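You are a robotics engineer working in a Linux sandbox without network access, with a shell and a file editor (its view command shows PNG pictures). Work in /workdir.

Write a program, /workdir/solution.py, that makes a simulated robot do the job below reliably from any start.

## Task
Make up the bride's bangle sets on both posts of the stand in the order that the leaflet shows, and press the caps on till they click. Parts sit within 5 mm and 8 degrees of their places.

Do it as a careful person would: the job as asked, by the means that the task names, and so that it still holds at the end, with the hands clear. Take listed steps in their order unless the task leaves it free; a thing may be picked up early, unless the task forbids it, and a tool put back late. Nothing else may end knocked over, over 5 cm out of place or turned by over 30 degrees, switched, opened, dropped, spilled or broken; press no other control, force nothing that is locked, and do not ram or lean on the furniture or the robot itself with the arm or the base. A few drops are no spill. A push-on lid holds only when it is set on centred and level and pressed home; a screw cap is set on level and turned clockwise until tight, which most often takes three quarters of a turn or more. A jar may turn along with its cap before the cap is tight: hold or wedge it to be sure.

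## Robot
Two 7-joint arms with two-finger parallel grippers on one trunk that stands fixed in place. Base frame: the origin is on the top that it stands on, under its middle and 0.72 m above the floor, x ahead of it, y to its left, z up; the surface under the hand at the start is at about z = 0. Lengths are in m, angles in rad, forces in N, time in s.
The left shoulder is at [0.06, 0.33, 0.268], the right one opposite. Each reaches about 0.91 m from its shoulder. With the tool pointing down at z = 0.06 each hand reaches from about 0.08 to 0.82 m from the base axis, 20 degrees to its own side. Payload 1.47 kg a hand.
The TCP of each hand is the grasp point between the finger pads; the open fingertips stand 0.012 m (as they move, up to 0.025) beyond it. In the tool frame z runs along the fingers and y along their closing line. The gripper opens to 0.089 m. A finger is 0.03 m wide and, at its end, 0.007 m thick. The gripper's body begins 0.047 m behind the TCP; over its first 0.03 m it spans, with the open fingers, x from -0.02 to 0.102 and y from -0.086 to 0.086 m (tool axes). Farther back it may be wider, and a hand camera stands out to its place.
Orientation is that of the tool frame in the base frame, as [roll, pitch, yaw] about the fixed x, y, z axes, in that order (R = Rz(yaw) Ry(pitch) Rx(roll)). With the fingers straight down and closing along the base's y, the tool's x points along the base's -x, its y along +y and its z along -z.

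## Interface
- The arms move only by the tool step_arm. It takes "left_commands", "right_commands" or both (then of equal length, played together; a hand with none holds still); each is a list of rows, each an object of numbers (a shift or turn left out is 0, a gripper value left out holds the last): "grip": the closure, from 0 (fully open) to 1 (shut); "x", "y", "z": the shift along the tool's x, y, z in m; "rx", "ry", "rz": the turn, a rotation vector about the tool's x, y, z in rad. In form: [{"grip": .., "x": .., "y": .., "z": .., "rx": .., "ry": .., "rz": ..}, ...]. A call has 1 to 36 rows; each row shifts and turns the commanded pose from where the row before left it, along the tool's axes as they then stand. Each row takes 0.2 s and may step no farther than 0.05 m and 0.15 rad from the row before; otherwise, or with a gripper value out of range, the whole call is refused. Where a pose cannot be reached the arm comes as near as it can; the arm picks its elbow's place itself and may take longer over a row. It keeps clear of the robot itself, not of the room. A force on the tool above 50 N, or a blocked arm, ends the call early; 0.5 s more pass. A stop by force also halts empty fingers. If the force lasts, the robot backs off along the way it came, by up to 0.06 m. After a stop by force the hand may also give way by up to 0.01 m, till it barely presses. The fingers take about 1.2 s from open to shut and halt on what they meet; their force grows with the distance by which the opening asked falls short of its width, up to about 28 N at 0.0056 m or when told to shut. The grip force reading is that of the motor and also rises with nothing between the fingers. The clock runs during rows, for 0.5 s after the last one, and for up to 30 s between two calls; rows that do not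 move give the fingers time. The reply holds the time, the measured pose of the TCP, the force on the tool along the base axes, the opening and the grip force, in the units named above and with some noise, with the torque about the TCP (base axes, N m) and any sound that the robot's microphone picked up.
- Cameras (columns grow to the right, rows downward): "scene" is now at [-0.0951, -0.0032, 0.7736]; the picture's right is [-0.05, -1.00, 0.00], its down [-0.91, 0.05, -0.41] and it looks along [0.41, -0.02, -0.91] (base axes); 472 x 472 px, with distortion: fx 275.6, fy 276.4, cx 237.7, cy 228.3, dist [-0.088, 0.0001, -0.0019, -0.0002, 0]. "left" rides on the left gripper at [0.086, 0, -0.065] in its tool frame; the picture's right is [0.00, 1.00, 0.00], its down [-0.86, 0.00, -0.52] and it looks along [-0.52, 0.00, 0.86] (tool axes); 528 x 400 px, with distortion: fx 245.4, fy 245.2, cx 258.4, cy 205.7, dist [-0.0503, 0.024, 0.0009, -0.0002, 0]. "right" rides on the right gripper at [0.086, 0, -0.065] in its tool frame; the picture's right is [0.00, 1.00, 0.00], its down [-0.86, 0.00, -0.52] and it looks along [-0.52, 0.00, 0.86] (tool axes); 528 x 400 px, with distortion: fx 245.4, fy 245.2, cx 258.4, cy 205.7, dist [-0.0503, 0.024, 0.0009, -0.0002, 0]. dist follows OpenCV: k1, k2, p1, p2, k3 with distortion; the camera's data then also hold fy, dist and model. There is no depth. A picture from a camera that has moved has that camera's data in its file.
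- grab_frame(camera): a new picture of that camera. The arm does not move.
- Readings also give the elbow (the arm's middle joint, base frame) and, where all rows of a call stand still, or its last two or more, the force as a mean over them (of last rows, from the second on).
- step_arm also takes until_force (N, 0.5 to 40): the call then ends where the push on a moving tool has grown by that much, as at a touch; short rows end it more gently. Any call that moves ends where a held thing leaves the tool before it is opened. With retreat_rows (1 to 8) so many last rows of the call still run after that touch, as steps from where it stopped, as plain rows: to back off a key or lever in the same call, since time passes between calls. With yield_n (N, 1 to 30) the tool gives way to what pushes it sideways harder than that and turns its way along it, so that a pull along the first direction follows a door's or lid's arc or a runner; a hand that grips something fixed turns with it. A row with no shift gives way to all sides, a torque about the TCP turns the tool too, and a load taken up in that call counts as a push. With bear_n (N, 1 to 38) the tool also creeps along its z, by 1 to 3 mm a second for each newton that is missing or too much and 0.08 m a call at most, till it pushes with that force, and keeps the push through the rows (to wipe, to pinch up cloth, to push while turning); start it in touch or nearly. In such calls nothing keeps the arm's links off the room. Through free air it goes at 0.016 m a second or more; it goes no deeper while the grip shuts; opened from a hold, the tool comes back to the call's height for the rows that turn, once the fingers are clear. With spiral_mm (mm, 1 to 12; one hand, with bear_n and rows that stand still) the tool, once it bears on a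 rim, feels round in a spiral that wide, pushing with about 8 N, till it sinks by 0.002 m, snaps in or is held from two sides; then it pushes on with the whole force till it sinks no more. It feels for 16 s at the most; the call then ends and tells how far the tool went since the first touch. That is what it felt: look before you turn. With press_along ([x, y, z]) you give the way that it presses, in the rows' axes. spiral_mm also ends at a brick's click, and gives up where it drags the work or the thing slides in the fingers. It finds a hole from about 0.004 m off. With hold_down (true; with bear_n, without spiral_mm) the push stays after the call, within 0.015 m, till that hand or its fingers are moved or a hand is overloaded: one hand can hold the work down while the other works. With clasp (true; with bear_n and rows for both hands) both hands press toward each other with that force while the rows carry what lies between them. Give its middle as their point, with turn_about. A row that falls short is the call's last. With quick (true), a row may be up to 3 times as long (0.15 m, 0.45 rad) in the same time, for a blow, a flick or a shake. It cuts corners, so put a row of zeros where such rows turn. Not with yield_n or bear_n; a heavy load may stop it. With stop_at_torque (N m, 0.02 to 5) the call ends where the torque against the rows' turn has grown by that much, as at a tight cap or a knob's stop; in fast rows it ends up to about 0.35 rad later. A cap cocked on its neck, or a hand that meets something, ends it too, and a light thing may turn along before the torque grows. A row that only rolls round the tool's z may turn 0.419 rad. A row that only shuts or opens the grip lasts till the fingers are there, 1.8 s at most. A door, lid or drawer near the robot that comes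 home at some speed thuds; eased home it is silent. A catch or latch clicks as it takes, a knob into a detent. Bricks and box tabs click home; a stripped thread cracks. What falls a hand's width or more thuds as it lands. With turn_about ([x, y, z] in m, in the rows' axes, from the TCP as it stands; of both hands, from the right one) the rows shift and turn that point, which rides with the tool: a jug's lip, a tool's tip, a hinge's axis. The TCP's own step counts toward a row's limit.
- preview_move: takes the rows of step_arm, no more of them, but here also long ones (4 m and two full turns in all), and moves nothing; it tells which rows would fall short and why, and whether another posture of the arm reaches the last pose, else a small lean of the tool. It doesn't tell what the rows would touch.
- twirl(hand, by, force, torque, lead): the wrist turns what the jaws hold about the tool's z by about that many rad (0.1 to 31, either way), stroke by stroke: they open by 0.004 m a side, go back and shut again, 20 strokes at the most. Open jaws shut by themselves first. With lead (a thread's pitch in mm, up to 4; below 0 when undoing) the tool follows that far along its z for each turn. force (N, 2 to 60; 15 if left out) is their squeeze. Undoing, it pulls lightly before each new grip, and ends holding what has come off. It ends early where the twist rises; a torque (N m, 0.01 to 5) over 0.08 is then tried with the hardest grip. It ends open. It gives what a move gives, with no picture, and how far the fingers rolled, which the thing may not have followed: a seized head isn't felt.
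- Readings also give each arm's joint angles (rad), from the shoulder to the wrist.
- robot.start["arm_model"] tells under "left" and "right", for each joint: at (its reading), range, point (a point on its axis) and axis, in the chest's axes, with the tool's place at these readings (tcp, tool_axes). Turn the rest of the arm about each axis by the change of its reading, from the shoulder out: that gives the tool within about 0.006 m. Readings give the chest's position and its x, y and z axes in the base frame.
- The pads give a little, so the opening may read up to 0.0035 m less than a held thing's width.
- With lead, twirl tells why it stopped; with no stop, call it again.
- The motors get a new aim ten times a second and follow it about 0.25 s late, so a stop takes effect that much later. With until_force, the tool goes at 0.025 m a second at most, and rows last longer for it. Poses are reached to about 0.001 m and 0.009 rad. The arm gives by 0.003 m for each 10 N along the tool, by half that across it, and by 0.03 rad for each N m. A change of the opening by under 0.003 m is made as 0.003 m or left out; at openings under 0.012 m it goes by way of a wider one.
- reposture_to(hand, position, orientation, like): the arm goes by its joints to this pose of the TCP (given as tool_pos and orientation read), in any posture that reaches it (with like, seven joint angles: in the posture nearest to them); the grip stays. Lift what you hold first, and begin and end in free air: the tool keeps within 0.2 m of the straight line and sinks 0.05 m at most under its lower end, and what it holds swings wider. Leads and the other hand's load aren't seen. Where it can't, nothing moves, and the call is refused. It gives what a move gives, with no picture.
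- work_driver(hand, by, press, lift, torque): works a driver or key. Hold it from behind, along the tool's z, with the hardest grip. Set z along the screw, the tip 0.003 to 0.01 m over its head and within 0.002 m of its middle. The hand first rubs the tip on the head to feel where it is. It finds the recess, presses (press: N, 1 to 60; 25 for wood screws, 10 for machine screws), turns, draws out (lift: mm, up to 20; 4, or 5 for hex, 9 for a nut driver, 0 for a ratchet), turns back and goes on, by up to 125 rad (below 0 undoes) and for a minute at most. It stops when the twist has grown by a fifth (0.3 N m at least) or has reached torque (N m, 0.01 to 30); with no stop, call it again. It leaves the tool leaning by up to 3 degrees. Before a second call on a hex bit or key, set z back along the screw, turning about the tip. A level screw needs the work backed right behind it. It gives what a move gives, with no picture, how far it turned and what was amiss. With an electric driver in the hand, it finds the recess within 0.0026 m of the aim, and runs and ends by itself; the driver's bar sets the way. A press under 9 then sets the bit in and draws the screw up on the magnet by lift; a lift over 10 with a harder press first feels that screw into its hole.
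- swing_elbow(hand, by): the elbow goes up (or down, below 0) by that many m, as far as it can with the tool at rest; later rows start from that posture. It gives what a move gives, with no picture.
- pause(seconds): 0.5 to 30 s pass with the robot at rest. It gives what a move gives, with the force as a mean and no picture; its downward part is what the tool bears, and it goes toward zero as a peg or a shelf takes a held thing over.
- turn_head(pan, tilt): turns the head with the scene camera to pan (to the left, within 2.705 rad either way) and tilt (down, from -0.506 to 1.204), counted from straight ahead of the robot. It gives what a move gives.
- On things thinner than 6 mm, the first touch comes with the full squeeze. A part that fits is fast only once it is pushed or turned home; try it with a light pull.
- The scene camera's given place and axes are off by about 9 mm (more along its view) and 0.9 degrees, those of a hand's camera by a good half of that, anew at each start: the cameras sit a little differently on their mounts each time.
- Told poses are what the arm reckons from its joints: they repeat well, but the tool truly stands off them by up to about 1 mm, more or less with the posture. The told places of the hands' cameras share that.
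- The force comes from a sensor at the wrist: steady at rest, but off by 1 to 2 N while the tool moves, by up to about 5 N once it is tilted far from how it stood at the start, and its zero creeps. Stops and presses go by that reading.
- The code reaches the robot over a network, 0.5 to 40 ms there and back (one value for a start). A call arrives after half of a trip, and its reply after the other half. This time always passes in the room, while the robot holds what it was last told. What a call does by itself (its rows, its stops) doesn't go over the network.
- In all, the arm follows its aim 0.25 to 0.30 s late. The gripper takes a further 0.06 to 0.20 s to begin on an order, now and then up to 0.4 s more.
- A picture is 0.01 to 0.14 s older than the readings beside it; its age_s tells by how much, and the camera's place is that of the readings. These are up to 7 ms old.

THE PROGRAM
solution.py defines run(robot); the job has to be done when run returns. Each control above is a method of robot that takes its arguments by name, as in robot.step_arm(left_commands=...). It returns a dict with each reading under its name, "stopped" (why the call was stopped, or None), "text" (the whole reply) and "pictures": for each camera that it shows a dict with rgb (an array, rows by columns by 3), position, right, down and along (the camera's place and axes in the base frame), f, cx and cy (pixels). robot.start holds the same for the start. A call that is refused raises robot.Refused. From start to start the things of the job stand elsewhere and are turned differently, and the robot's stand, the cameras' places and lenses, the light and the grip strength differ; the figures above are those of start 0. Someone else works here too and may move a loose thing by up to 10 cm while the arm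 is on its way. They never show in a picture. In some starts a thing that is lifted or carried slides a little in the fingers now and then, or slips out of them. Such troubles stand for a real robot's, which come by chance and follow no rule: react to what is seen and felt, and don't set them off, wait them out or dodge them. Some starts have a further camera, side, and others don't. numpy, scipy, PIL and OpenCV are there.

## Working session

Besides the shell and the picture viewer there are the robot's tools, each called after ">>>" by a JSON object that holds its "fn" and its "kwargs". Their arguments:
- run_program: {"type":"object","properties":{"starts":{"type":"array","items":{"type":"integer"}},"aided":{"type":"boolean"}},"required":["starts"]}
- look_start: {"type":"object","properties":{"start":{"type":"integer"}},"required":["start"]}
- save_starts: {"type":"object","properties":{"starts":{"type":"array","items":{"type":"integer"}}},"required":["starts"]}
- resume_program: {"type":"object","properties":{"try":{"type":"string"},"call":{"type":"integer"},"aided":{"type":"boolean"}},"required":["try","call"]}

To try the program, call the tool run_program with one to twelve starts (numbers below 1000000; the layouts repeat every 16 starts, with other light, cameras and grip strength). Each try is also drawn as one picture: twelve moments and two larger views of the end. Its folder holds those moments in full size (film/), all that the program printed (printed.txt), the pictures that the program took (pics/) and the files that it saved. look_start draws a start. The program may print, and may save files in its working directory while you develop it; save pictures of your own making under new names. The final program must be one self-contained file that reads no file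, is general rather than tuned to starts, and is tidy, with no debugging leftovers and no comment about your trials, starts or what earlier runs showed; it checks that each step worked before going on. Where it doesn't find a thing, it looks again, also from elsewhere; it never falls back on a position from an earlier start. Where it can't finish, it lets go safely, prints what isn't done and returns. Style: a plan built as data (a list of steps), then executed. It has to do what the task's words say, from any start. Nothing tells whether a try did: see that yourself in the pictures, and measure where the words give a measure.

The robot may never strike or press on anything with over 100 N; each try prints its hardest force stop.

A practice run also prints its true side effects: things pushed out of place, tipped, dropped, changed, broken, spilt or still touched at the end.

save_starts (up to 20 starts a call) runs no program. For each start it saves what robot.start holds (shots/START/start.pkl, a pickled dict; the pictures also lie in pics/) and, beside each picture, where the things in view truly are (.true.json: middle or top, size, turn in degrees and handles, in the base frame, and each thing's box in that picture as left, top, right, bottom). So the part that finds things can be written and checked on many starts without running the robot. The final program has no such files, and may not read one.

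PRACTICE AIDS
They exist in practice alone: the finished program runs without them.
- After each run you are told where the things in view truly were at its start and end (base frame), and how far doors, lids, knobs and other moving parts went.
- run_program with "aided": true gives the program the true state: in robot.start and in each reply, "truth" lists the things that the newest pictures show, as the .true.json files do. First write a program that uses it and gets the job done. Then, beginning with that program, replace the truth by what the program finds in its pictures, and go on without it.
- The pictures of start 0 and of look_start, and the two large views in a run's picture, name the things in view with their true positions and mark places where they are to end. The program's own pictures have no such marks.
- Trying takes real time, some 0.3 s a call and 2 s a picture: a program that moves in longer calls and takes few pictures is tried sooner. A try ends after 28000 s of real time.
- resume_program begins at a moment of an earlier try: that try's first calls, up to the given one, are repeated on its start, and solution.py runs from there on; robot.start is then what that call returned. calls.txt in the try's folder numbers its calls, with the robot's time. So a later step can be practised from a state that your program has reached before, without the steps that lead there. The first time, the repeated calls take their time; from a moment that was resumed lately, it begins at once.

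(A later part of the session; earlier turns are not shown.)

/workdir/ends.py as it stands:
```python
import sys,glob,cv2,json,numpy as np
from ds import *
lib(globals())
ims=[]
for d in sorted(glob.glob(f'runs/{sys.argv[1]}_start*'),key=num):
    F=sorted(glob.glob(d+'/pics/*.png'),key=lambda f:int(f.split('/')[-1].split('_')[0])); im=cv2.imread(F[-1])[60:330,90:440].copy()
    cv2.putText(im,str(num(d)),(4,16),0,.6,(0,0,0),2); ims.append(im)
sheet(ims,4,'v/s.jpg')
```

>>> {"fn": "run_program", "kwargs": {"starts": [70000,70401,70802,71203,71604,72005,72406,72807,73208,73609,74010,74411]}}

```text
start 70000: the program ran to its end; ended at 470 s after 349 calls; force stops 0; side effects: none; picture: runs/045_start70000/film.png
truly, at the start (base frame, m): kara bangle middle [0.043, 0.159, 0.008], turned 143.0 degrees; kara bangle middle [0.267, -0.313, 0.008], turned 85.0 degrees; lac bangle middle [0.539, -0.297, 0.006], turned 116.0 degrees; lac bangle middle [0.351, 0.209, 0.006], turned -177.0 degrees; lac bangle middle [0.426, -0.279, 0.006], turned -123.0 degrees; lac bangle middle [0.413, 0.088, 0.006], turned 87.0 degrees; pearl bangle middle [0.17, -0.204, 0.006], turned 115.0 degrees; pearl bangle middle [0.17, 0.173, 0.006], turned 134.0 degrees; lac bangle middle [0.339, 0.428, 0.006], turned 96.0 degrees; kara bangle middle [0.335, 0.313, 0.008], turned -166.0 degrees; kara bangle middle [0.397, -0.139, 0.008], turned 31.0 degrees; post cap middle [0.146, 0.017, 0.013], turned 140.0 degrees; post cap middle [0.374, -0.029, 0.013], turned 0.0 degrees; candle middle [0.445, 0.545, 0.039], turned 180.0 degrees; candle middle [0.385, 0.545, 0.039], turned 180.0 degrees; candle middle [0.445, 0.605, 0.039], turned 180.0 degrees
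truly, at the end (base frame, m): kara bangle middle [0.276, 0.043, 0.028], turned -28.0 degrees; kara bangle middle [0.276, -0.073, 0.092], turned 99.0 degrees; lac bangle middle [0.276, -0.072, 0.078], turned -150.0 degrees; lac bangle middle [0.275, -0.073, 0.042], turned 168.0 degrees; lac bangle middle [0.275, 0.044, 0.054], turned -107.0 degrees; lac bangle middle [0.276, -0.072, 0.054], turned 88.0 degrees; pearl bangle middle [0.275, -0.071, 0.066], turned 101.0 degrees; pearl bangle middle [0.275, 0.044, 0.066], turned 150.0 degrees; lac bangle middle [0.276, 0.044, 0.078], turned 151.0 degrees; lac bangle middle [0.275, 0.044, 0.042], turned 97.0 degrees; kara bangle middle [0.275, 0.043, 0.092], turned 150.0 degrees; kara bangle middle [0.276, -0.072, 0.028], turned 89.0 degrees; post cap middle [0.275, 0.043, 0.116], turned 110.0 degrees; post cap middle [0.275, -0.073, 0.116], turned 44.0 degrees; bridal bangle stand middle [0.275, -0.015, 0.057], turned -90.0 degrees; leaflet middle [0.58, 0.001, 0.133], turned -96.0 degrees
The leaflet shows, from the bottom up: gold, red, green, pearl, red, gold
Both bangle sets are made up.

start 70401: the program ran to its end; ended at 433 s after 339 calls; force stops 0; side effects: none; picture: runs/045_start70401/film.png
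truly, at the start (base frame, m): kara bangle middle [0.172, 0.175, 0.008], turned 142.0 degrees; kara bangle middle [0.247, -0.182, 0.008], turned -58.0 degrees; lac bangle middle [0.521, -0.233, 0.006], turned 7.0 degrees; lac bangle middle [0.311, 0.293, 0.006], turned 108.0 degrees; lac bangle middle [0.413, -0.076, 0.006], turned 118.0 degrees; lac bangle middle [0.334, 0.452, 0.006], turned -20.0 degrees; pearl bangle middle [0.316, -0.386, 0.006], turned 167.0 degrees; pearl bangle middle [0.423, 0.153, 0.006], turned 168.0 degrees; lac bangle middle [0.214, -0.33, 0.006], turned -32.0 degrees; lac bangle middle [0.005, 0.216, 0.006], turned -90.0 degrees; kara bangle middle [0.409, 0.304, 0.008], turned -78.0 degrees; kara bangle middle [0.102, -0.076, 0.008], turned 47.0 degrees; post cap middle [0.416, 0.023, 0.013], turned 107.0 degrees; post cap middle [0.367, -0.181, 0.013], turned 150.0 degrees; bridal bangle stand middle [0.275, -0.015, 0.057], turned -90.0 degrees; leaflet middle [0.6, 0.073, 0.133], turned -85.0 degrees
truly, at the end (base frame, m): kara bangle middle [0.275, 0.042, 0.028], turned 154.0 degrees; kara bangle middle [0.274, -0.073, 0.028], turned -27.0 degrees; lac bangle middle [0.275, -0.074, 0.078], turned 97.0 degrees; lac bangle middle [0.276, 0.044, 0.042], turned 78.0 degrees; lac bangle middle [0.274, -0.073, 0.054], turned 103.0 degrees; lac bangle middle [0.275, 0.043, 0.054], turned -50.0 degrees; pearl bangle middle [0.276, 0.042, 0.066], turned -134.0 degrees; pearl bangle middle [0.274, -0.074, 0.066], turned 168.0 degrees; lac bangle middle [0.275, -0.074, 0.042], turned -60.0 degrees; lac bangle middle [0.275, 0.042, 0.078], turned 0.0 degrees; kara bangle middle [0.275, 0.043, 0.092], turned -152.0 degrees; kara bangle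 middle [0.274, -0.072, 0.092], turned 61.0 degrees; post cap middle [0.275, 0.043, 0.116], turned 78.0 degrees; post cap middle [0.275, -0.073, 0.116], turned 167.0 degrees; bridal bangle stand middle [0.275, -0.015, 0.057], turned -90.0 degrees; leaflet middle [0.6, 0.073, 0.133], turned -85.0 degrees
The leaflet shows, from the bottom up: gold, red, green, pearl, red, gold
Both bangle sets are made up.

start 70802: the program ran to its end; ended at 456 s after 340 calls; force stops 0; side effects: none; picture: runs/045_start70802/film.png
truly, at the start (base frame, m): kara bangle middle [0.247, 0.255, 0.008], turned -152.0 degrees; kara bangle middle [0.405, -0.006, 0.008], turned -113.0 degrees; lac bangle middle [0.341, -0.373, 0.006], turned 68.0 degrees; lac bangle middle [0.137, -0.002, 0.006], turned 118.0 degrees; lac bangle middle [0.097, -0.431, 0.006], turned 67.0 degrees; lac bangle middle [0.238, 0.405, 0.006], turned 133.0 degrees; pearl bangle middle [0.14, -0.129, 0.006], turned 131.0 degrees; pearl bangle middle [0.429, 0.102, 0.006], turned 28.0 degrees; lac bangle middle [0.211, -0.324, 0.006], turned -64.0 degrees; lac bangle middle [0.049, 0.108, 0.006], turned -99.0 degrees; kara bangle middle [0.428, 0.206, 0.008], turned -156.0 degrees; kara bangle middle [0.331, -0.27, 0.008], turned 162.0 degrees; post cap middle [0.287, 0.152, 0.013], turned 170.0 degrees; post cap middle [0.414, -0.169, 0.013], turned 152.0 degrees; leaflet middle [0.612, -0.01, 0.133], turned -91.0 degrees; candle middle [0.385, 0.545, 0.039], turned -180.0 degrees
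truly, at the end (base frame, m): kara bangle middle [0.274, 0.042, 0.028], turned -159.0 degrees; kara bangle middle [0.275, -0.074, 0.028], turned -116.0 degrees; lac bangle middle [0.275, 0.042, 0.078], turned 144.0 degrees; lac bangle middle [0.275, -0.073, 0.042], turned 136.0 degrees; lac bangle middle [0.275, -0.073, 0.054], turned 99.0 degrees; lac bangle middle [0.276, 0.042, 0.054], turned 97.0 degrees; pearl bangle middle [0.275, -0.072, 0.066], turned 173.0 degrees; pearl bangle middle [0.275, 0.044, 0.066], turned 30.0 degrees; lac bangle middle [0.275, -0.071, 0.078], turned -109.0 degrees; lac bangle middle [0.276, 0.043, 0.042], turned 34.0 degrees; kara bangle middle [0.274, 0.043, 0.092], turned 151.0 degrees; kara bangle middle [0.275, -0.073, 0.092], turned -157.0 degrees; post cap middle [0.275, 0.043, 0.116], turned 93.0 degrees; post cap middle [0.275, -0.073, 0.116], turned -164.0 degrees; bridal bangle stand middle [0.275, -0.015, 0.057], turned -90.0 degrees; leaflet middle [0.612, -0.01, 0.133], turned -91.0 degrees
The leaflet shows, from the bottom up: gold, red, green, pearl, red, gold
Both bangle sets are made up.

start 71203: the program ran to its end; ended at 453 s after 343 calls; force stops 0; side effects: none; picture: runs/045_start71203/film.png
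truly, at the start (base frame, m): kara bangle middle [0.015, 0.181, 0.008], turned -51.0 degrees; kara bangle middle [0.22, -0.391, 0.008], turned 7.0 degrees; lac bangle middle [0.434, -0.215, 0.006], turned 95.0 degrees; lac bangle middle [0.443, 0.337, 0.006], turned 86.0 degrees; lac bangle middle [0.331, -0.382, 0.006], turned -89.0 degrees; lac bangle middle [0.218, 0.291, 0.006], turned -111.0 degrees; pearl bangle middle [0.11, -0.202, 0.006], turned -5.0 degrees; pearl bangle middle [0.404, 0.104, 0.006], turned 176.0 degrees; lac bangle middle [0.314, -0.185, 0.006], turned -121.0 degrees; lac bangle middle [0.232, 0.172, 0.006], turned 26.0 degrees; kara bangle middle [0.553, 0.261, 0.008], turned -45.0 degrees; kara bangle middle [0.212, -0.194, 0.008], turned 2.0 degrees; post cap middle [0.342, 0.21, 0.013], turned 90.0 degrees; post cap middle [0.135, 0.031, 0.013], turned -118.0 degrees; candle middle [0.385, 0.545, 0.039], turned 180.0 degrees; candle middle [0.445, 0.545, 0.039], turned 180.0 degrees
truly, at the end (base frame, m): kara bangle middle [0.276, 0.043, 0.028], turned 37.0 degrees; kara bangle middle [0.273, -0.073, 0.092], turned 82.0 degrees; lac bangle middle [0.274, -0.072, 0.078], turned 109.0 degrees; lac bangle middle [0.275, 0.043, 0.078], turned 41.0 degrees; lac bangle middle [0.274, -0.073, 0.054], turned -29.0 degrees; lac bangle middle [0.274, 0.043, 0.054], turned -66.0 degrees; pearl bangle middle [0.274, -0.072, 0.066], turned -80.0 degrees; pearl bangle middle [0.274, 0.044, 0.066], turned 177.0 degrees; lac bangle middle [0.275, -0.072, 0.042], turned -44.0 degrees; lac bangle middle [0.274, 0.044, 0.042], turned 25.0 degrees; kara bangle middle [0.274, 0.043, 0.092], turned -150.0 degrees; kara bangle middle [0.276,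 -0.073, 0.028], turned 43.0 degrees; post cap middle [0.275, 0.043, 0.116], turned 30.0 degrees; post cap middle [0.275, -0.073, 0.116], turned -119.0 degrees; bridal bangle stand middle [0.275, -0.015, 0.057], turned -90.0 degrees; leaflet middle [0.616, -0.029, 0.133], turned -90.0 degrees
The leaflet shows, from the bottom up: gold, red, green, pearl, red, gold
Both bangle sets are made up.

start 71604: the program ran to its end; ended at 499 s after 363 calls; force stops 0; side effects: none; picture: runs/045_start71604/film.png
truly, at the start (base frame, m): kara bangle middle [0.376, 0.196, 0.008], turned -178.0 degrees; kara bangle middle [0.252, -0.367, 0.008], turned -88.0 degrees; lac bangle middle [0.285, -0.506, 0.006], turned 90.0 degrees; lac bangle middle [0.442, -0.169, 0.006], turned 0.0 degrees; lac bangle middle [0.563, -0.35, 0.006], turned 5.0 degrees; lac bangle middle [0.216, 0.132, 0.006], turned 56.0 degrees; pearl bangle middle [0.157, -0.487, 0.006], turned 155.0 degrees; pearl bangle middle [0.412, 0.025, 0.006], turned -2.0 degrees; lac bangle middle [0.411, -0.323, 0.006], turned -43.0 degrees; lac bangle middle [0.344, 0.326, 0.006], turned -38.0 degrees; kara bangle middle [0.083, 0.147, 0.008], turned 27.0 degrees; kara bangle middle [0.088, -0.138, 0.008], turned -21.0 degrees; post cap middle [0.443, 0.114, 0.013], turned 84.0 degrees; post cap middle [0.418, -0.443, 0.013], turned 174.0 degrees; bridal bangle stand middle [0.275, -0.115, 0.057], turned -90.0 degrees; leaflet middle [0.616, -0.05, 0.133], turned -91.0 degrees
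truly, at the end (base frame, m): kara bangle middle [0.275, -0.057, 0.028], turned 149.0 degrees; kara bangle middle [0.275, -0.173, 0.092], turned -43.0 degrees; lac bangle middle [0.276, -0.173, 0.078], turned -166.0 degrees; lac bangle middle [0.276, -0.172, 0.042], turned -15.0 degrees; lac bangle middle [0.276, -0.057, 0.054], turned 111.0 degrees; lac bangle middle [0.275, -0.174, 0.054], turned 13.0 degrees; pearl bangle middle [0.275, -0.059, 0.066], turned -105.0 degrees; pearl bangle middle [0.276, -0.173, 0.066], turned -17.0 degrees; lac bangle middle [0.275, -0.057, 0.042], turned 0.0 degrees; lac bangle middle [0.274, -0.056, 0.078], turned -54.0 degrees; kara bangle middle [0.276, -0.057, 0.092], turned 87.0 degrees; kara bangle middle [0.276, -0.173, 0.028], turned -43.0 degrees; post cap middle [0.275, -0.057, 0.116], turned 68.0 degrees; post cap middle [0.275, -0.173, 0.116], turned -155.0 degrees; bridal bangle stand middle [0.275, -0.115, 0.057], turned -90.0 degrees; leaflet middle [0.616, -0.05, 0.133], turned -91.0 degrees
The leaflet shows, from the bottom up: gold, red, green, pearl, red, gold
Both bangle sets are made up.

start 72005: the program ran to its end; ended at 447 s after 348 calls; force stops 0; side effects: none; picture: runs/045_start72005/film.png
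truly, at the start (base frame, m): kara bangle middle [0.1, 0.097, 0.008], turned 82.0 degrees; kara bangle middle [0.453, -0.093, 0.008], turned 118.0 degrees; lac bangle middle [0.298, -0.414, 0.006], turned -165.0 degrees; lac bangle middle [0.33, 0.209, 0.006], turned -52.0 degrees; lac bangle middle [0.453, -0.37, 0.006], turned 102.0 degrees; lac bangle middle [0.449, 0.202, 0.006], turned -21.0 degrees; pearl bangle middle [0.298, -0.303, 0.006], turned 165.0 degrees; pearl bangle middle [0.361, 0.069, 0.006], turned 39.0 degrees; lac bangle middle [0.176, -0.194, 0.006], turned -3.0 degrees; lac bangle middle [0.171, 0.265, 0.006], turned -155.0 degrees; kara bangle middle [0.223, 0.068, 0.008], turned -17.0 degrees; kara bangle middle [0.255, -0.571, 0.008], turned -80.0 degrees; post cap middle [0.109, -0.092, 0.013], turned 179.0 degrees; post cap middle [0.187, -0.422, 0.013], turned -127.0 degrees; leaflet middle [0.613, -0.111, 0.133], turned -90.0 degrees; bridal bangle stand middle [0.275, -0.115, 0.057], turned -90.0 degrees
truly, at the end (base frame, m): kara bangle middle [0.275, -0.173, 0.092], turned 7.0 degrees; kara bangle middle [0.275, -0.173, 0.028], turned 77.0 degrees; lac bangle middle [0.276, -0.173, 0.078], turned -90.0 degrees; lac bangle middle [0.274, -0.058, 0.042], turned -83.0 degrees; lac bangle middle [0.275, -0.173, 0.054], turned 146.0 degrees; lac bangle middle [0.275, -0.057, 0.054], turned -36.0 degrees; pearl bangle middle [0.275, -0.173, 0.066], turned 165.0 degrees; pearl bangle middle [0.276, -0.056, 0.066], turned 25.0 degrees; lac bangle middle [0.276, -0.173, 0.042], turned -3.0 degrees; lac bangle middle [0.274, -0.057, 0.078], turned -110.0 degrees; kara bangle middle [0.274, -0.057, 0.028], turned -62.0 degrees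; kara bangle middle [0.275, -0.057, 0.092], turned 9.0 degrees; post cap middle [0.275, -0.173, 0.116], turned 179.0 degrees; post cap middle [0.275, -0.057, 0.116], turned -52.0 degrees; bridal bangle stand middle [0.275, -0.115, 0.057], turned -90.0 degrees; leaflet middle [0.613, -0.111, 0.133], turned -90.0 degrees
The leaflet shows, from the bottom up: gold, red, green, pearl, red, gold
Both bangle sets are made up.

start 72406: the program ran to its end; ended at 460 s after 346 calls; force stops 0; side effects: none; picture: runs/045_start72406/film.png
truly, at the start (base frame, m): kara bangle middle [0.235, 0.268, 0.008], turned 20.0 degrees; kara bangle middle [0.243, -0.301, 0.008], turned -14.0 degrees; lac bangle middle [0.428, -0.396, 0.006], turned -5.0 degrees; lac bangle middle [0.236, 0.172, 0.006], turned 68.0 degrees; lac bangle middle [0.344, -0.549, 0.006], turned -98.0 degrees; lac bangle middle [0.37, 0.212, 0.006], turned 156.0 degrees; pearl bangle middle [0.28, -0.398, 0.006], turned 48.0 degrees; pearl bangle middle [0.454, 0.092, 0.006], turned 93.0 degrees; lac bangle middle [0.095, -0.436, 0.006], turned 36.0 degrees; lac bangle middle [0.272, 0.057, 0.006], turned 51.0 degrees; kara bangle middle [0.127, 0.084, 0.008], turned 41.0 degrees; kara bangle middle [0.144, -0.138, 0.008], turned 57.0 degrees; post cap middle [0.418, -0.183, 0.013], turned 115.0 degrees; post cap middle [0.445, -0.282, 0.013], turned 64.0 degrees; leaflet middle [0.62, -0.148, 0.133], turned -90.0 degrees; bridal bangle stand middle [0.275, -0.115, 0.057], turned -90.0 degrees
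truly, at the end (base frame, m): kara bangle middle [0.276, -0.058, 0.092], turned 35.0 degrees; kara bangle middle [0.276, -0.172, 0.028], turned 12.0 degrees; lac bangle middle [0.274, -0.172, 0.078], turned 10.0 degrees; lac bangle middle [0.275, -0.057, 0.042], turned 37.0 degrees; lac bangle middle [0.275, -0.174, 0.054], turned -23.0 degrees; lac bangle middle [0.275, -0.057, 0.054], turned 141.0 degrees; pearl bangle middle [0.275, -0.174, 0.066], turned 79.0 degrees; pearl bangle middle [0.275, -0.057, 0.066], turned 108.0 degrees; lac bangle middle [0.275, -0.058, 0.078], turned 141.0 degrees; lac bangle middle [0.275, -0.174, 0.042], turned 6.0 degrees; kara bangle middle [0.276, -0.173, 0.092], turned -33.0 degrees; kara bangle middle [0.274, -0.057, 0.028], turned 30.0 degrees; post cap middle [0.275, -0.173, 0.116], turned 101.0 degrees; post cap middle [0.275, -0.057, 0.116], turned 138.0 degrees; bridal bangle stand middle [0.275, -0.115, 0.057], turned -90.0 degrees; leaflet middle [0.62, -0.148, 0.133], turned -90.0 degrees
The leaflet shows, from the bottom up: gold, red, green, pearl, red, gold
Both bangle sets are made up.

start 72807: the program ran to its end; ended at 411 s after 313 calls; force stops 0; side effects: none; picture: runs/045_start72807/film.png
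truly, at the start (base frame, m): kara bangle middle [0.13, -0.632, 0.008], turned -48.0 degrees; kara bangle middle [0.265, -0.862, 0.008], turned -53.0 degrees; lac bangle middle [0.213, -0.983, 0.006], turned -49.0 degrees; lac bangle middle [0.206, -0.278, 0.006], turned -48.0 degrees; lac bangle middle [0.436, -0.84, 0.006], turned 55.0 degrees; lac bangle middle [0.275, -0.391, 0.006], turned 108.0 degrees; pearl bangle middle [0.41, -0.658, 0.006], turned -48.0 degrees; pearl bangle middle [0.447, -0.337, 0.006], turned -3.0 degrees; lac bangle middle [0.485, -0.991, 0.006], turned 134.0 degrees; lac bangle middle [0.318, -0.142, 0.006], turned 175.0 degrees; kara bangle middle [0.386, -0.486, 0.008], turned -168.0 degrees; kara bangle middle [0.043, -0.951, 0.008], turned -160.0 degrees; post cap middle [0.499, -0.246, 0.013], turned -50.0 degrees; post cap middle [0.135, -0.806, 0.013], turned 172.0 degrees; candle middle [0.385, -0.055, 0.039], turned -180.0 degrees; candle middle [0.385, 0.005, 0.039], turned -180.0 degrees
truly, at the end (base frame, m): kara bangle middle [0.275, -0.674, 0.028], turned 11.0 degrees; kara bangle middle [0.275, -0.673, 0.092], turned -9.0 degrees; lac bangle middle [0.275, -0.674, 0.042], turned -4.0 degrees; lac bangle middle [0.274, -0.556, 0.042], turned -122.0 degrees; lac bangle middle [0.276, -0.674, 0.054], turned 40.0 degrees; lac bangle middle [0.276, -0.558, 0.054], turned 47.0 degrees; pearl bangle middle [0.275, -0.673, 0.066], turned -34.0 degrees; pearl bangle middle [0.275, -0.558, 0.066], turned -78.0 degrees; lac bangle middle [0.276, -0.673, 0.078], turned -122.0 degrees; lac bangle middle [0.276, -0.558, 0.078], turned -169.0 degrees; kara bangle middle [0.276, -0.558, 0.028], turned 164.0 degrees; kara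 bangle middle [0.275, -0.556, 0.092], turned -115.0 degrees; post cap middle [0.275, -0.557, 0.116], turned -105.0 degrees; post cap middle [0.275, -0.673, 0.116], turned -144.0 degrees; bridal bangle stand middle [0.275, -0.615, 0.057], turned -90.0 degrees; leaflet middle [0.613, -0.606, 0.133], turned -94.0 degrees
The leaflet shows, from the bottom up: gold, red, green, pearl, red, gold
Both bangle sets are made up.

start 73208: the program ran to its end; ended at 474 s after 347 calls; force stops 0; side effects: none; picture: runs/045_start73208/film.png
truly, at the start (base frame, m): kara bangle middle [0.246, 0.222, 0.008], turned 40.0 degrees; kara bangle middle [0.205, -0.602, 0.008], turned -18.0 degrees; lac bangle middle [0.404, -0.155, 0.006], turned 63.0 degrees; lac bangle middle [0.169, 0.075, 0.006], turned -91.0 degrees; lac bangle middle [0.259, -0.332, 0.006], turned 125.0 degrees; lac bangle middle [0.37, 0.345, 0.006], turned -35.0 degrees; pearl bangle middle [0.443, -0.525, 0.006], turned -67.0 degrees; pearl bangle middle [0.381, 0.02, 0.006], turned -178.0 degrees; lac bangle middle [0.259, -0.47, 0.006], turned -100.0 degrees; lac bangle middle [0.268, 0.322, 0.006], turned 162.0 degrees; kara bangle middle [0.095, -0.078, 0.008], turned -14.0 degrees; kara bangle middle [0.473, -0.425, 0.008], turned 135.0 degrees; post cap middle [0.367, 0.117, 0.013], turned -162.0 degrees; post cap middle [0.397, -0.255, 0.013], turned 41.0 degrees; bridal bangle stand middle [0.275, -0.115, 0.057], turned -90.0 degrees; leaflet middle [0.609, -0.114, 0.133], turned -96.0 degrees
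truly, at the end (base frame, m): kara bangle middle [0.275, -0.057, 0.028], turned 28.0 degrees; kara bangle middle [0.275, -0.058, 0.092], turned -18.0 degrees; lac bangle middle [0.276, -0.173, 0.042], turned 47.0 degrees; lac bangle middle [0.275, -0.058, 0.042], turned -128.0 degrees; lac bangle middle [0.277, -0.174, 0.054], turned 140.0 degrees; lac bangle middle [0.275, -0.057, 0.054], turned -18.0 degrees; pearl bangle middle [0.275, -0.057, 0.066], turned 24.0 degrees; pearl bangle middle [0.275, -0.173, 0.066], turned 152.0 degrees; lac bangle middle [0.275, -0.172, 0.078], turned -9.0 degrees; lac bangle middle [0.275, -0.057, 0.078], turned -123.0 degrees; kara bangle middle [0.275, -0.173, 0.028], turned -17.0 degrees; kara bangle middle [0.275, -0.173, 0.092], turned 165.0 degrees; post cap middle [0.275, -0.057, 0.116], turned 169.0 degrees; post cap middle [0.275, -0.173, 0.116], turned 56.0 degrees; bridal bangle stand middle [0.275, -0.115, 0.057], turned -90.0 degrees; leaflet middle [0.609, -0.114, 0.133], turned -96.0 degrees
The leaflet shows, from the bottom up: gold, red, green, pearl, red, gold
Both bangle sets are made up.

start 73609: the program ran to its end; ended at 421 s after 315 calls; force stops 0; side effects: none; picture: runs/045_start73609/film.png
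truly, at the start (base frame, m): kara bangle middle [0.229, -0.317, 0.008], turned -50.0 degrees; kara bangle middle [0.171, -0.577, 0.008], turned 97.0 degrees; lac bangle middle [0.109, -0.846, 0.006], turned 32.0 degrees; lac bangle middle [0.34, -0.113, 0.006], turned 24.0 degrees; lac bangle middle [0.251, -0.678, 0.006], turned 168.0 degrees; lac bangle middle [0.106, -0.225, 0.006], turned 48.0 degrees; pearl bangle middle [0.06, -0.629, 0.006], turned 133.0 degrees; pearl bangle middle [0.355, -0.212, 0.006], turned 159.0 degrees; lac bangle middle [0.264, -0.956, 0.006], turned 166.0 degrees; lac bangle middle [0.141, -0.07, 0.006], turned 96.0 degrees; kara bangle middle [0.385, -0.402, 0.008], turned -80.0 degrees; kara bangle middle [0.409, -0.644, 0.008], turned -56.0 degrees; post cap middle [0.155, -0.457, 0.013], turned -42.0 degrees; post cap middle [0.341, -0.773, 0.013], turned 101.0 degrees; candle middle [0.385, 0.045, 0.039], turned 180.0 degrees; candle middle [0.445, 0.045, 0.039], turned 180.0 degrees
truly, at the end (base frame, m): kara bangle middle [0.276, -0.457, 0.092], turned -94.0 degrees; kara bangle middle [0.275, -0.573, 0.028], turned -172.0 degrees; lac bangle middle [0.275, -0.572, 0.042], turned 46.0 degrees; lac bangle middle [0.274, -0.456, 0.042], turned -35.0 degrees; lac bangle middle [0.275, -0.572, 0.054], turned -163.0 degrees; lac bangle middle [0.276, -0.457, 0.054], turned -12.0 degrees; pearl bangle middle [0.275, -0.573, 0.066], turned -167.0 degrees; pearl bangle middle [0.275, -0.456, 0.066], turned 83.0 degrees; lac bangle middle [0.276, -0.572, 0.078], turned -179.0 degrees; lac bangle middle [0.276, -0.457, 0.078], turned 82.0 degrees; kara bangle middle [0.276, -0.456, 0.028], turned -109.0 degrees; kara bangle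 middle [0.275, -0.573, 0.092], turned -56.0 degrees; post cap middle [0.275, -0.573, 0.116], turned 168.0 degrees; post cap middle [0.275, -0.457, 0.116], turned 176.0 degrees; bridal bangle stand middle [0.275, -0.515, 0.057], turned -90.0 degrees; leaflet middle [0.613, -0.578, 0.133], turned -93.0 degrees
The leaflet shows, from the bottom up: gold, red, green, pearl, red, gold
Both bangle sets are made up.

start 74010: the program ran to its end; ended at 458 s after 343 calls; force stops 0; side effects: none; picture: runs/045_start74010/film.png
truly, at the start (base frame, m): kara bangle middle [0.05, 0.134, 0.008], turned 80.0 degrees; kara bangle middle [0.178, -0.12, 0.008], turned -30.0 degrees; lac bangle middle [0.292, -0.132, 0.006], turned -115.0 degrees; lac bangle middle [0.323, 0.351, 0.006], turned -62.0 degrees; lac bangle middle [0.27, -0.36, 0.006], turned 117.0 degrees; lac bangle middle [0.443, 0.49, 0.006], turned 50.0 degrees; pearl bangle middle [0.415, -0.11, 0.006], turned 128.0 degrees; pearl bangle middle [0.388, 0.234, 0.006], turned 46.0 degrees; lac bangle middle [0.402, -0.01, 0.006], turned 166.0 degrees; lac bangle middle [0.079, 0.497, 0.006], turned -112.0 degrees; kara bangle middle [0.393, 0.096, 0.008], turned 137.0 degrees; kara bangle middle [0.296, -0.229, 0.008], turned -70.0 degrees; post cap middle [0.152, 0.06, 0.013], turned 102.0 degrees; post cap middle [0.056, -0.203, 0.013], turned 44.0 degrees; bridal bangle stand middle [0.275, 0.085, 0.057], turned -90.0 degrees; leaflet middle [0.631, 0.036, 0.133], turned -90.0 degrees
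truly, at the end (base frame, m): kara bangle middle [0.276, 0.143, 0.028], turned -159.0 degrees; kara bangle middle [0.276, 0.027, 0.092], turned 44.0 degrees; lac bangle middle [0.276, 0.028, 0.078], turned -102.0 degrees; lac bangle middle [0.275, 0.143, 0.042], turned -106.0 degrees; lac bangle middle [0.275, 0.027, 0.054], turned 178.0 degrees; lac bangle middle [0.275, 0.143, 0.054], turned -25.0 degrees; pearl bangle middle [0.275, 0.026, 0.066], turned 143.0 degrees; pearl bangle middle [0.275, 0.143, 0.066], turned 30.0 degrees; lac bangle middle [0.276, 0.027, 0.042], turned -179.0 degrees; lac bangle middle [0.275, 0.143, 0.078], turned 173.0 degrees; kara bangle middle [0.275, 0.026, 0.028], turned 165.0 degrees; kara bangle middle [0.274, 0.143, 0.092], turned -55.0 degrees; post cap middle [0.275, 0.027, 0.116], turned 57.0 degrees; post cap middle [0.275, 0.143, 0.116], turned 45.0 degrees; bridal bangle stand middle [0.275, 0.085, 0.057], turned -90.0 degrees; candle middle [0.385, 0.645, 0.039], turned 180.0 degrees
The leaflet shows, from the bottom up: gold, red, green, pearl, red, gold
Both bangle sets are made up.

start 74411: the program ran to its end; ended at 602 s after 392 calls; force stops 0; side effects: none; picture: runs/045_start74411/film.png
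truly, at the start (base frame, m): kara bangle middle [0.076, 0.159, 0.008], turned 95.0 degrees; kara bangle middle [0.55, -0.195, 0.008], turned 126.0 degrees; lac bangle middle [0.164, -0.033, 0.006], turned 27.0 degrees; lac bangle middle [0.425, 0.482, 0.006], turned -176.0 degrees; lac bangle middle [0.233, -0.352, 0.006], turned 31.0 degrees; lac bangle middle [0.204, 0.267, 0.006], turned 141.0 degrees; pearl bangle middle [0.018, -0.105, 0.006], turned -30.0 degrees; pearl bangle middle [0.392, 0.091, 0.006], turned -115.0 degrees; lac bangle middle [0.321, -0.212, 0.006], turned -85.0 degrees; kara bangle middle [0.397, 0.381, 0.008], turned -23.0 degrees; kara bangle middle [0.172, 0.085, 0.008], turned -103.0 degrees; post cap middle [0.411, 0.215, 0.013], turned 86.0 degrees; post cap middle [0.309, -0.088, 0.013], turned -82.0 degrees; leaflet middle [0.616, 0.131, 0.133], turned -93.0 degrees; bridal bangle stand middle [0.275, 0.085, 0.057], turned -90.0 degrees; candle middle [0.385, 0.645, 0.039], turned 180.0 degrees
truly, at the end (base frame, m): kara bangle middle [0.276, 0.143, 0.028], turned 156.0 degrees; kara bangle middle [0.275, 0.027, 0.092], turned -159.0 degrees; lac bangle middle [0.275, 0.027, 0.042], turned 59.0 degrees; lac bangle middle [0.275, 0.028, 0.078], turned 124.0 degrees; lac bangle middle [0.275, 0.028, 0.054], turned 75.0 degrees; lac bangle middle [0.275, 0.144, 0.054], turned -130.0 degrees; pearl bangle middle [0.275, 0.143, 0.066], turned -164.0 degrees; pearl bangle middle [0.275, 0.029, 0.066], turned -115.0 degrees; lac bangle middle [0.274, 0.143, 0.042], turned -41.0 degrees; lac bangle middle [0.276, 0.142, 0.078], turned -46.0 degrees; kara bangle middle [0.275, 0.143, 0.092], turned -54.0 degrees; kara bangle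 middle [0.275, 0.026, 0.028], turned -150.0 degrees; post cap middle [0.275, 0.143, 0.116], turned 162.0 degrees; post cap middle [0.275, 0.027, 0.116], turned -52.0 degrees; bridal bangle stand middle [0.275, 0.085, 0.057], turned -90.0 degrees; leaflet middle [0.616, 0.131, 0.133], turned -93.0 degrees
The leaflet shows, from the bottom up: gold, red, green, pearl, red, gold
thread bangle 3 onto the right post: no clear route for the right arm
thread bangle 3 onto the left post: no clear route for the right arm
thread bangle 3 onto the left post: no clear route for the right arm
thread bangle 3 onto the left post: no clear route for the right arm
thread bangle 3 onto the left post: no clear route for the right arm
thread bangle 3 onto the left post: no clear route for the right arm
thread bangle 3 onto the left post: no clear route for the right arm
thread bangle 3 onto the left post: no clear route for the right arm
thread bangle 3 onto the left post: no clear route for the right arm
press a cap onto the left post: the fingers missed the cap part
Both bangle sets are made up.
```

```bash
cd /workdir && python3 ends.py 045; diff src_038/c_see.py src/c_see.py; cat exp/dev.py; ls runs/045_start74411; ls -la stray.pkl; cat t41.py; cat t42.py
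```

```text
42a43,47
>     def detail(self, points):
>         """How much the picture shows round the points, from 0 (a bare surface) to 1."""
>         strength = cv2.GaussianBlur(norm(edge_field(self.rgb, 1.2)), (0, 0), 3)
>         return read_pixels(strength[..., None], self.project(points))[..., 0]
> 
109a115,116
>     if kind == UPTURNED:
>         return (CAP_RADIUS, HEIGHT[kind], WHOLE), (PIN_RADIUS, HEIGHT[kind], WHOLE)
115c122
<     """Directions all round an axis that stands roughly upright."""
---
>     """Directions all round an axis."""
117c124
<     across = unit(np.cross((0.0, 1.0, 0.0), axis))[..., None, :]
---
>     across = unit(np.cross((1e-6, 1.0, 1e-6), axis))[..., None, :]
292a300,324
> def waist(kind):
>     """How high above its foot a part is widest."""
>     return {"cap": CAP_RIM / 2, UPTURNED: HEIGHT[kind] - CAP_RIM / 2}.get(kind, HEIGHT[kind] / 2)
> 
> 
> def stray_guesses(views, kind, place, posts):
>     """Batches of poses, the best of each worth a closer look: the middle of a waist and turns about x and y."""
>     for view in views:
>         for spot in round_spots(view, 0.012):
>             if norm(spot - place) < 0.17:
>                 ray = view.eye - at_height(spot, 0.02)
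>                 for z in (0.02, 0.04):
>                     yield np.append(view.eye + ray * (z - view.eye[2]) / ray[2], (0, 0))[None]
>     out = spokes(UP)
>     for post, (aside, z, tilt) in product(posts, ((0.0135, 0.093, 0.9), (0.007, 0.101, 0.35))):
>         yield np.hstack([post + aside * out + z * UP, tilt * np.cross(UP, out)[:, :2]])
>     if kind in BANGLES:             # standing on its edge, where all views show something at its top
>         along = np.arange(-0.16, 0.16, 0.0025)
>         tops = at_height(place, 2 * BANGLE_RIM) + grid(along, along, 0.0).reshape(-1, 3)
>         detail = np.min([view.detail(tops) for view in views], 0)
>         detail *= norm(tops[:, None, :2] - posts[:, :2]).min(1) > 0.05
>         yield np.array([np.append(top - BANGLE_RIM * UP, np.pi / 2 * turn[:2])
>                         for top in tops[np.argsort(-detail)[:400]] for turn in out[:24:2]])
> 
> 
294c326
<     """The part near a place that rests on something or hangs on a post's top, by several views; or None."""
---
>     """How well a part near a place fits that lies askew or hangs on a post's top, and that part or None."""
297c329
<         return poses[..., :3] - HEIGHT[kind] / 2 * tilts[..., 2], tilts
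---
>         return poses[..., :3] - waist(kind) * tilts[..., 2], tilts
303,315c335,344
<     # A pose is the part's middle and its turns about x and y.
<     guesses = [np.append(at_height(spot, 0.02), (0, 0)) for view in views for spot in round_spots(view, 0.012)
<                if norm(spot - place) < 0.17]
<     out = spokes(UP)
<     for post, (aside, z, tilt) in product(posts, ((0.0135, 0.093, 0.9), (0.007, 0.101, 0.35))):
<         hanging = np.hstack([post + aside * out + z * UP, tilt * np.cross(UP, out)[:, :2]])
<         guesses.append(hanging[score(hanging, True).argmax()])
<     best_match, best = 0.44, None
<     for guess in guesses:
<         pose, match = climb(score, guess, (.006, .006, .008, .4, .4), (.002, .002, .004, .2, .2))
<         if match < best_match - 0.05:
<             continue
<         pose, match = climb(score, pose, (.002, .002, .004, .35, .35), (.001, .001, .002, .07, .07))
---
>     fits = []
>     for guesses in stray_guesses(views, kind, place, posts):
>         pose = guesses[score(guesses, True).argmax()]
>         pose, match = climb(score, pose, (.006, .006, .008, .4, .4), (.002, .002, .004, .2, .2))
>         if match > 0.39:
>             fits.append(climb(score, pose, (.002, .002, .004, .35, .35), (.001, .001, .002, .07, .07)))
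>     fits.sort(key=lambda fit: -fit[1])
>     for rank, (pose, match) in enumerate(fits):
>         if match < 0.44 or any(norm((pose - better)[:2]) < 0.008 and better[2] < 0.012 for better, _ in fits[:rank]):
>             continue                # a poor fit, or one that a part lying flat at that place explains better
318,320c347,349
<         if match > best_match and kind in colours + ["cap"] and is_astray(kind, foot, tilt[:, 2], posts):
<             best_match, best = match, Part(Counter({kind: 1}), foot, tilt)
<     return best
---
>         if (kind in colours or kind not in BANGLES) and is_astray(kind, foot, tilt[:, 2], posts):
>             return match, Part(Counter({kind: 1}), foot, tilt)
>     return 0.0, None
325c354
<     rim = foot + BANGLE_RIM * spokes(axis)
---
>     rim = foot + (kind == UPTURNED) * waist(kind) * axis + BANGLE_RIM * spokes(axis)
327,328c356,357
<     possible = column_gap(rim, post, POST_RADIUS, POST_TOP).min() > -0.002 and rim[:, 2].min() > -0.003
<     on_post = norm((post - foot)[:2]) < 0.02 and (kind == "cap" or rim[:, 2].max() < POST_SHOULDER)
---
>     possible = column_gap(rim, post, POST_RADIUS, POST_TOP).min() > -0.002 and min(foot[2], *rim[:, 2]) > -0.003
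>     on_post = norm((post - foot)[:2]) < 0.02 and (kind not in BANGLES or rim[:, 2].max() < POST_SHOULDER)


# ======== development wrapper
import pickle as _pk,time as _tm,traceback as _tb,builtins as _bi
np.set_printoptions(precision=4,suppress=True,linewidth=200)
_shots=[];_J=[];_t0=_tm.time();_f=[]
def _log(*a):
    _bi.print('%6.1f %4.0f'%(_J[0].state['time_s'] if _J else 0,_tm.time()-_t0),*a,file=_f[0],flush=True)
def print(*a): _log('PRINT',*a); _bi.print(*[str(x)[:170] for x in a])
def _wrap(owner,name,fmt):
    g=owner if isinstance(owner,dict) else None; f=g[name] if g else getattr(owner,name)
    def w(*a,**k):
        r=f(*a,**k); s=fmt(r,*a,**k)
        if s is not None: _log(name,*s)
        return r
    if g: g[name]=w
    else: setattr(owner,name,w)
def _look(self,camera):
    r=self.robot.grab_frame(camera=camera);p=dict(r['pictures'][camera]);who=[f.name for f in _tb.extract_stack()[:-1] if f.name!='w'][-3:]
    v=View(p,self.mounts.get(camera,np.zeros(6)));p.pop('rgb');b=self.bench
    _shots.append(dict(tag=who,hand=camera,pic=p,truth=r.get('truth'),mount=self.mounts.get(camera),posts=b.posts,leaflet=b.leaflet,stacks=[list(s) for s in b.stacks],state={k:v for k,v in self.state.items() if k not in('pictures','truth','text')}));_log('look',len(_shots)-1,camera,who[-2:]);return v
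Rig.look=_look
G=globals()
_wrap(Rig,'__init__',lambda r,s,*a:_J.append(s))
_wrap(Rig,'call',lambda r,s,c,**k:(c,r,s.state.get('heard'),[s.force(h) for h in HANDS],[s.opening(h) for h in HANDS],[s.pose(h)[0] for h in HANDS]) if r or s.state.get('heard') else None)
_wrap(Rig,'move',lambda r,s,h,p,*a,**k:(h,'off',((s.pose(h)[0]-p)@s.pose(h)[1]*1e3).round(1),'F',s.force(h)) if 'until_force' in k else None)
_wrap(G,'spot_posts',lambda r,v:(r[0],None if r[1] is None else r[1].mean(0)))
_wrap(G,'calibrate',lambda r,*a:(r[0]*1e3,r[1].ravel()))
_wrap(G,'fit_leaflet',lambda r,*a:r)
_wrap(G,'stack_height',lambda r,*a:('%.3f'%r,[round(_J[0].bench.stack_top(p),3) for p in(0,1)]))
_wrap(G,'fit_held',lambda r,v,k,t,h:(k,'%.2f'%r[1],((r[0]-h)*1e3).round(1)))
_wrap(G,'fit_post',lambda r,v,n,sp:(int(norm(_J[0].bench.posts-n).argmin()),r[2],'%.2f'%r[0],r[1][:2],((r[1]-n)*1e3).round(1)[:2]))
_wrap(Scout,'look_for_parts',lambda r,s,h,*a:(dict(Counter(p.kind for p in s.bench.parts)),len(s.doubtful)))
_wrap(Handler,'choose_grasp',lambda r,s,p,post=None:(p.kind,p.foot,post,r and (r[0].hand,r[0].grip.aside,float(r[0].hold[3]),round(float(r[1][0]),1))))
_run=run
def run(robot):
    _f.append(open('log.txt','w'))
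    try: _run(robot)
    finally: _pk.dump(_shots,open('shots.pkl','wb'))

_rep=Rig.reposture
def _rep2(s,h,q,*a):
    q0=s.joints(h)
    try: return _rep(s,h,q,*a)
    except Trouble as t: _log('REPOSTURE',h,a,q0.round(2),q.round(2),s.joints(h).round(2),s.joints(other_hand(h)).round(2),t); raise
Rig.reposture=_rep2
_wrap(G,'fit_stray',lambda r,v,k,p,P:(k.replace(' ','_'),len(v),'%.2f'%r[0],r[1] and ((r[1].foot+HEIGHT[k]/2*r[1].tilt[:,2]-P.mean(0)).round(3),round(np.degrees(np.arccos(r[1].tilt[2,2]))))))
_trav=Rig.travel
def _trav2(s,h,q):
    try: return _trav(s,h,q)
    except Trouble as t:
        if 'no clear' in str(t): _pk.dump(dict(h=h,q=q,state={k:v for k,v in s.state.items() if k not in('pictures','truth','text')},loaded=s.loaded,bench={k:([(p.kind,p.foot) for p in v] if k=='parts' else v) for k,v in vars(s.bench).items()}),open('noroute%d.pkl'%s.state['time_s'],'wb'))
        raise
Rig.travel=_trav2
_call0=Rig.call
def _call1(s,control,**k):
    h=k.get('hand'); q0=h and s.joints(h); sp=h and s.space(h)
    r=_call0(s,control,**k)
    odd=[l for l in s.state['text'].split('\n') if not l.startswith(('left_','right_','time_s','chest','head pan','stops so'))]
    if any('leant' in l for l in odd): print('LEANT',control,odd,[s.joints(x).round(2) for x in HANDS])
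    elif odd: _log('TEXT',odd)
    if control=='reposture_to':
        a=s.arms[h]; q1=s.joints(h); d=max(norm(u[0]-v[0])[0] for u,v in zip(a.frames(np.array([k['like']])),a.frames(q1[None])))
        _log('HOP',h,'%.0f %.0f'%(d*1e3,sp.gap(np.linspace(q0,q1,12)).min()*1e3),q1.round(2))
    return r
Rig.call=_call1
calls.txt
film
film.png
pics
printed.txt
solution.py
from plan_test import *
def one(n):
    class R: start=pickle.load(open(f'shots/{n}/start.pkl','rb'))
    out=[]; rng=np.random.default_rng(n)
    for case in ('up','side','edge'):
        job=Job(R); rig=job.rig; b=job.bench; H=job.handler; rig.state=dict(rig.state)
        b.middle=stand(n); b.posts=b.middle+np.array([[0,-.058,0],[0,.058,0]]); b.parts,b.leaflet=things(n)
        rig.mounts=dict.fromkeys(['right'] if n in(7,9,15) else HANDS,0)
        if case!='edge': b.parts=[p for p in b.parts if p.kind=='cap'][:1]; b.stacks=(['gold','red','pearl','green','red','gold'],)*2
        else: b.parts=b.parts[1:]
        def setq(h,q):
            rig.state[h+'_joint angles']=q; (p,),(A,)=rig.arms[h].tool(q[None]); rig.state[h+'_tool_pos']=p; rig.state[h+'_orientation']=Rotation.from_matrix(A).as_euler('xyz')
        def move(h,p,*a,**k): rig.state[h+'_tool_pos']=p
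        def grip(h,o): rig.state[h+'_grip_width']=o if o>.055 else .06
        rig.reposture=setq; rig.rows=lambda *a,**k:None; rig.move=move; rig.grip=grip
        while True:
            f=b.middle+rng.uniform((-.13,-.2,0),(.13,.2,0))
            if b.gap(f[None])[0]>.04 and fixture_gap(f[None],rig.feet)[0]>.04: break
        kind='red' if case=='edge' else UPTURNED; a=dict(up=0,side=.83,edge=np.pi/2)[case]; T=rot(2,rng.uniform(0,6.28))@rot(1,a)
        p=Part(Counter({kind:1}),at_height(f,.031 if case=='edge' else .024)-waist(kind)*T[:,2],T); t=time.time(); s=case
        r0=rig.reach; L=[]
        def reach(h,tr): L.append('%s%.0f°g%.0f'%(h[0],np.degrees(np.arccos(-.9999999*rig.arms[h].tool(tr[:1])[1][0,2,2])),rig.space(h,loaded=False,alone=True).gap(tr).min()*1e3)); r0(h,tr)
        rig.reach=reach
        try:
            for k in range(4):
                p=H.relocate(p,0)
                if p is None: s+=' UNREACHABLE'; break
                if kind=='red' or p.tilt[2,2]<0: break
                p=Part(p.votes,p.foot,rot(2,rng.normal(0,.2))@p.tilt)
            else: s+=' LOOP'
        except Trouble as e: s+=f' TROUBLE {e}'
        out.append(s+' '+' '.join(L)+' %.0fs'%(time.time()-t))
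    return f'{n}: '+' | '.join(out)
if __name__=='__main__':
    for r in Pool(2).map(one,range(16)): print(r)
from plan_test import *
n=8
class R: start=pickle.load(open(f'shots/{n}/start.pkl','rb'))
job=Job(R); rig=job.rig; b=job.bench; H=job.handler
b.middle=stand(n); b.posts=b.middle+np.array([[0,-.058,0],[0,.058,0]]); _,b.leaflet=things(n); rig.mounts=dict.fromkeys(HANDS,0)
o=['gold','red','pearl','green','red','gold']; b.stacks=(o+['cap'],o)
for x in (.213,.205,.195):
  p=Part(Counter({UPTURNED:1}),np.array([x,-.17,0]))
  for beyond in (.013,.003):
    g=Grip(.061,0,.019,.078,.05,.078,beyond)
    print(x,beyond,[(h[0],round(float(l),2),round(float(w[0][0]),1)) for h in HANDS for l in np.arange(-.6,.81,.1) for w in [H.ways_down(Load(h,UPTURNED,g,g.hold(l)),p)] if w])ls: cannot access 'stray.pkl': No such file or directory
```

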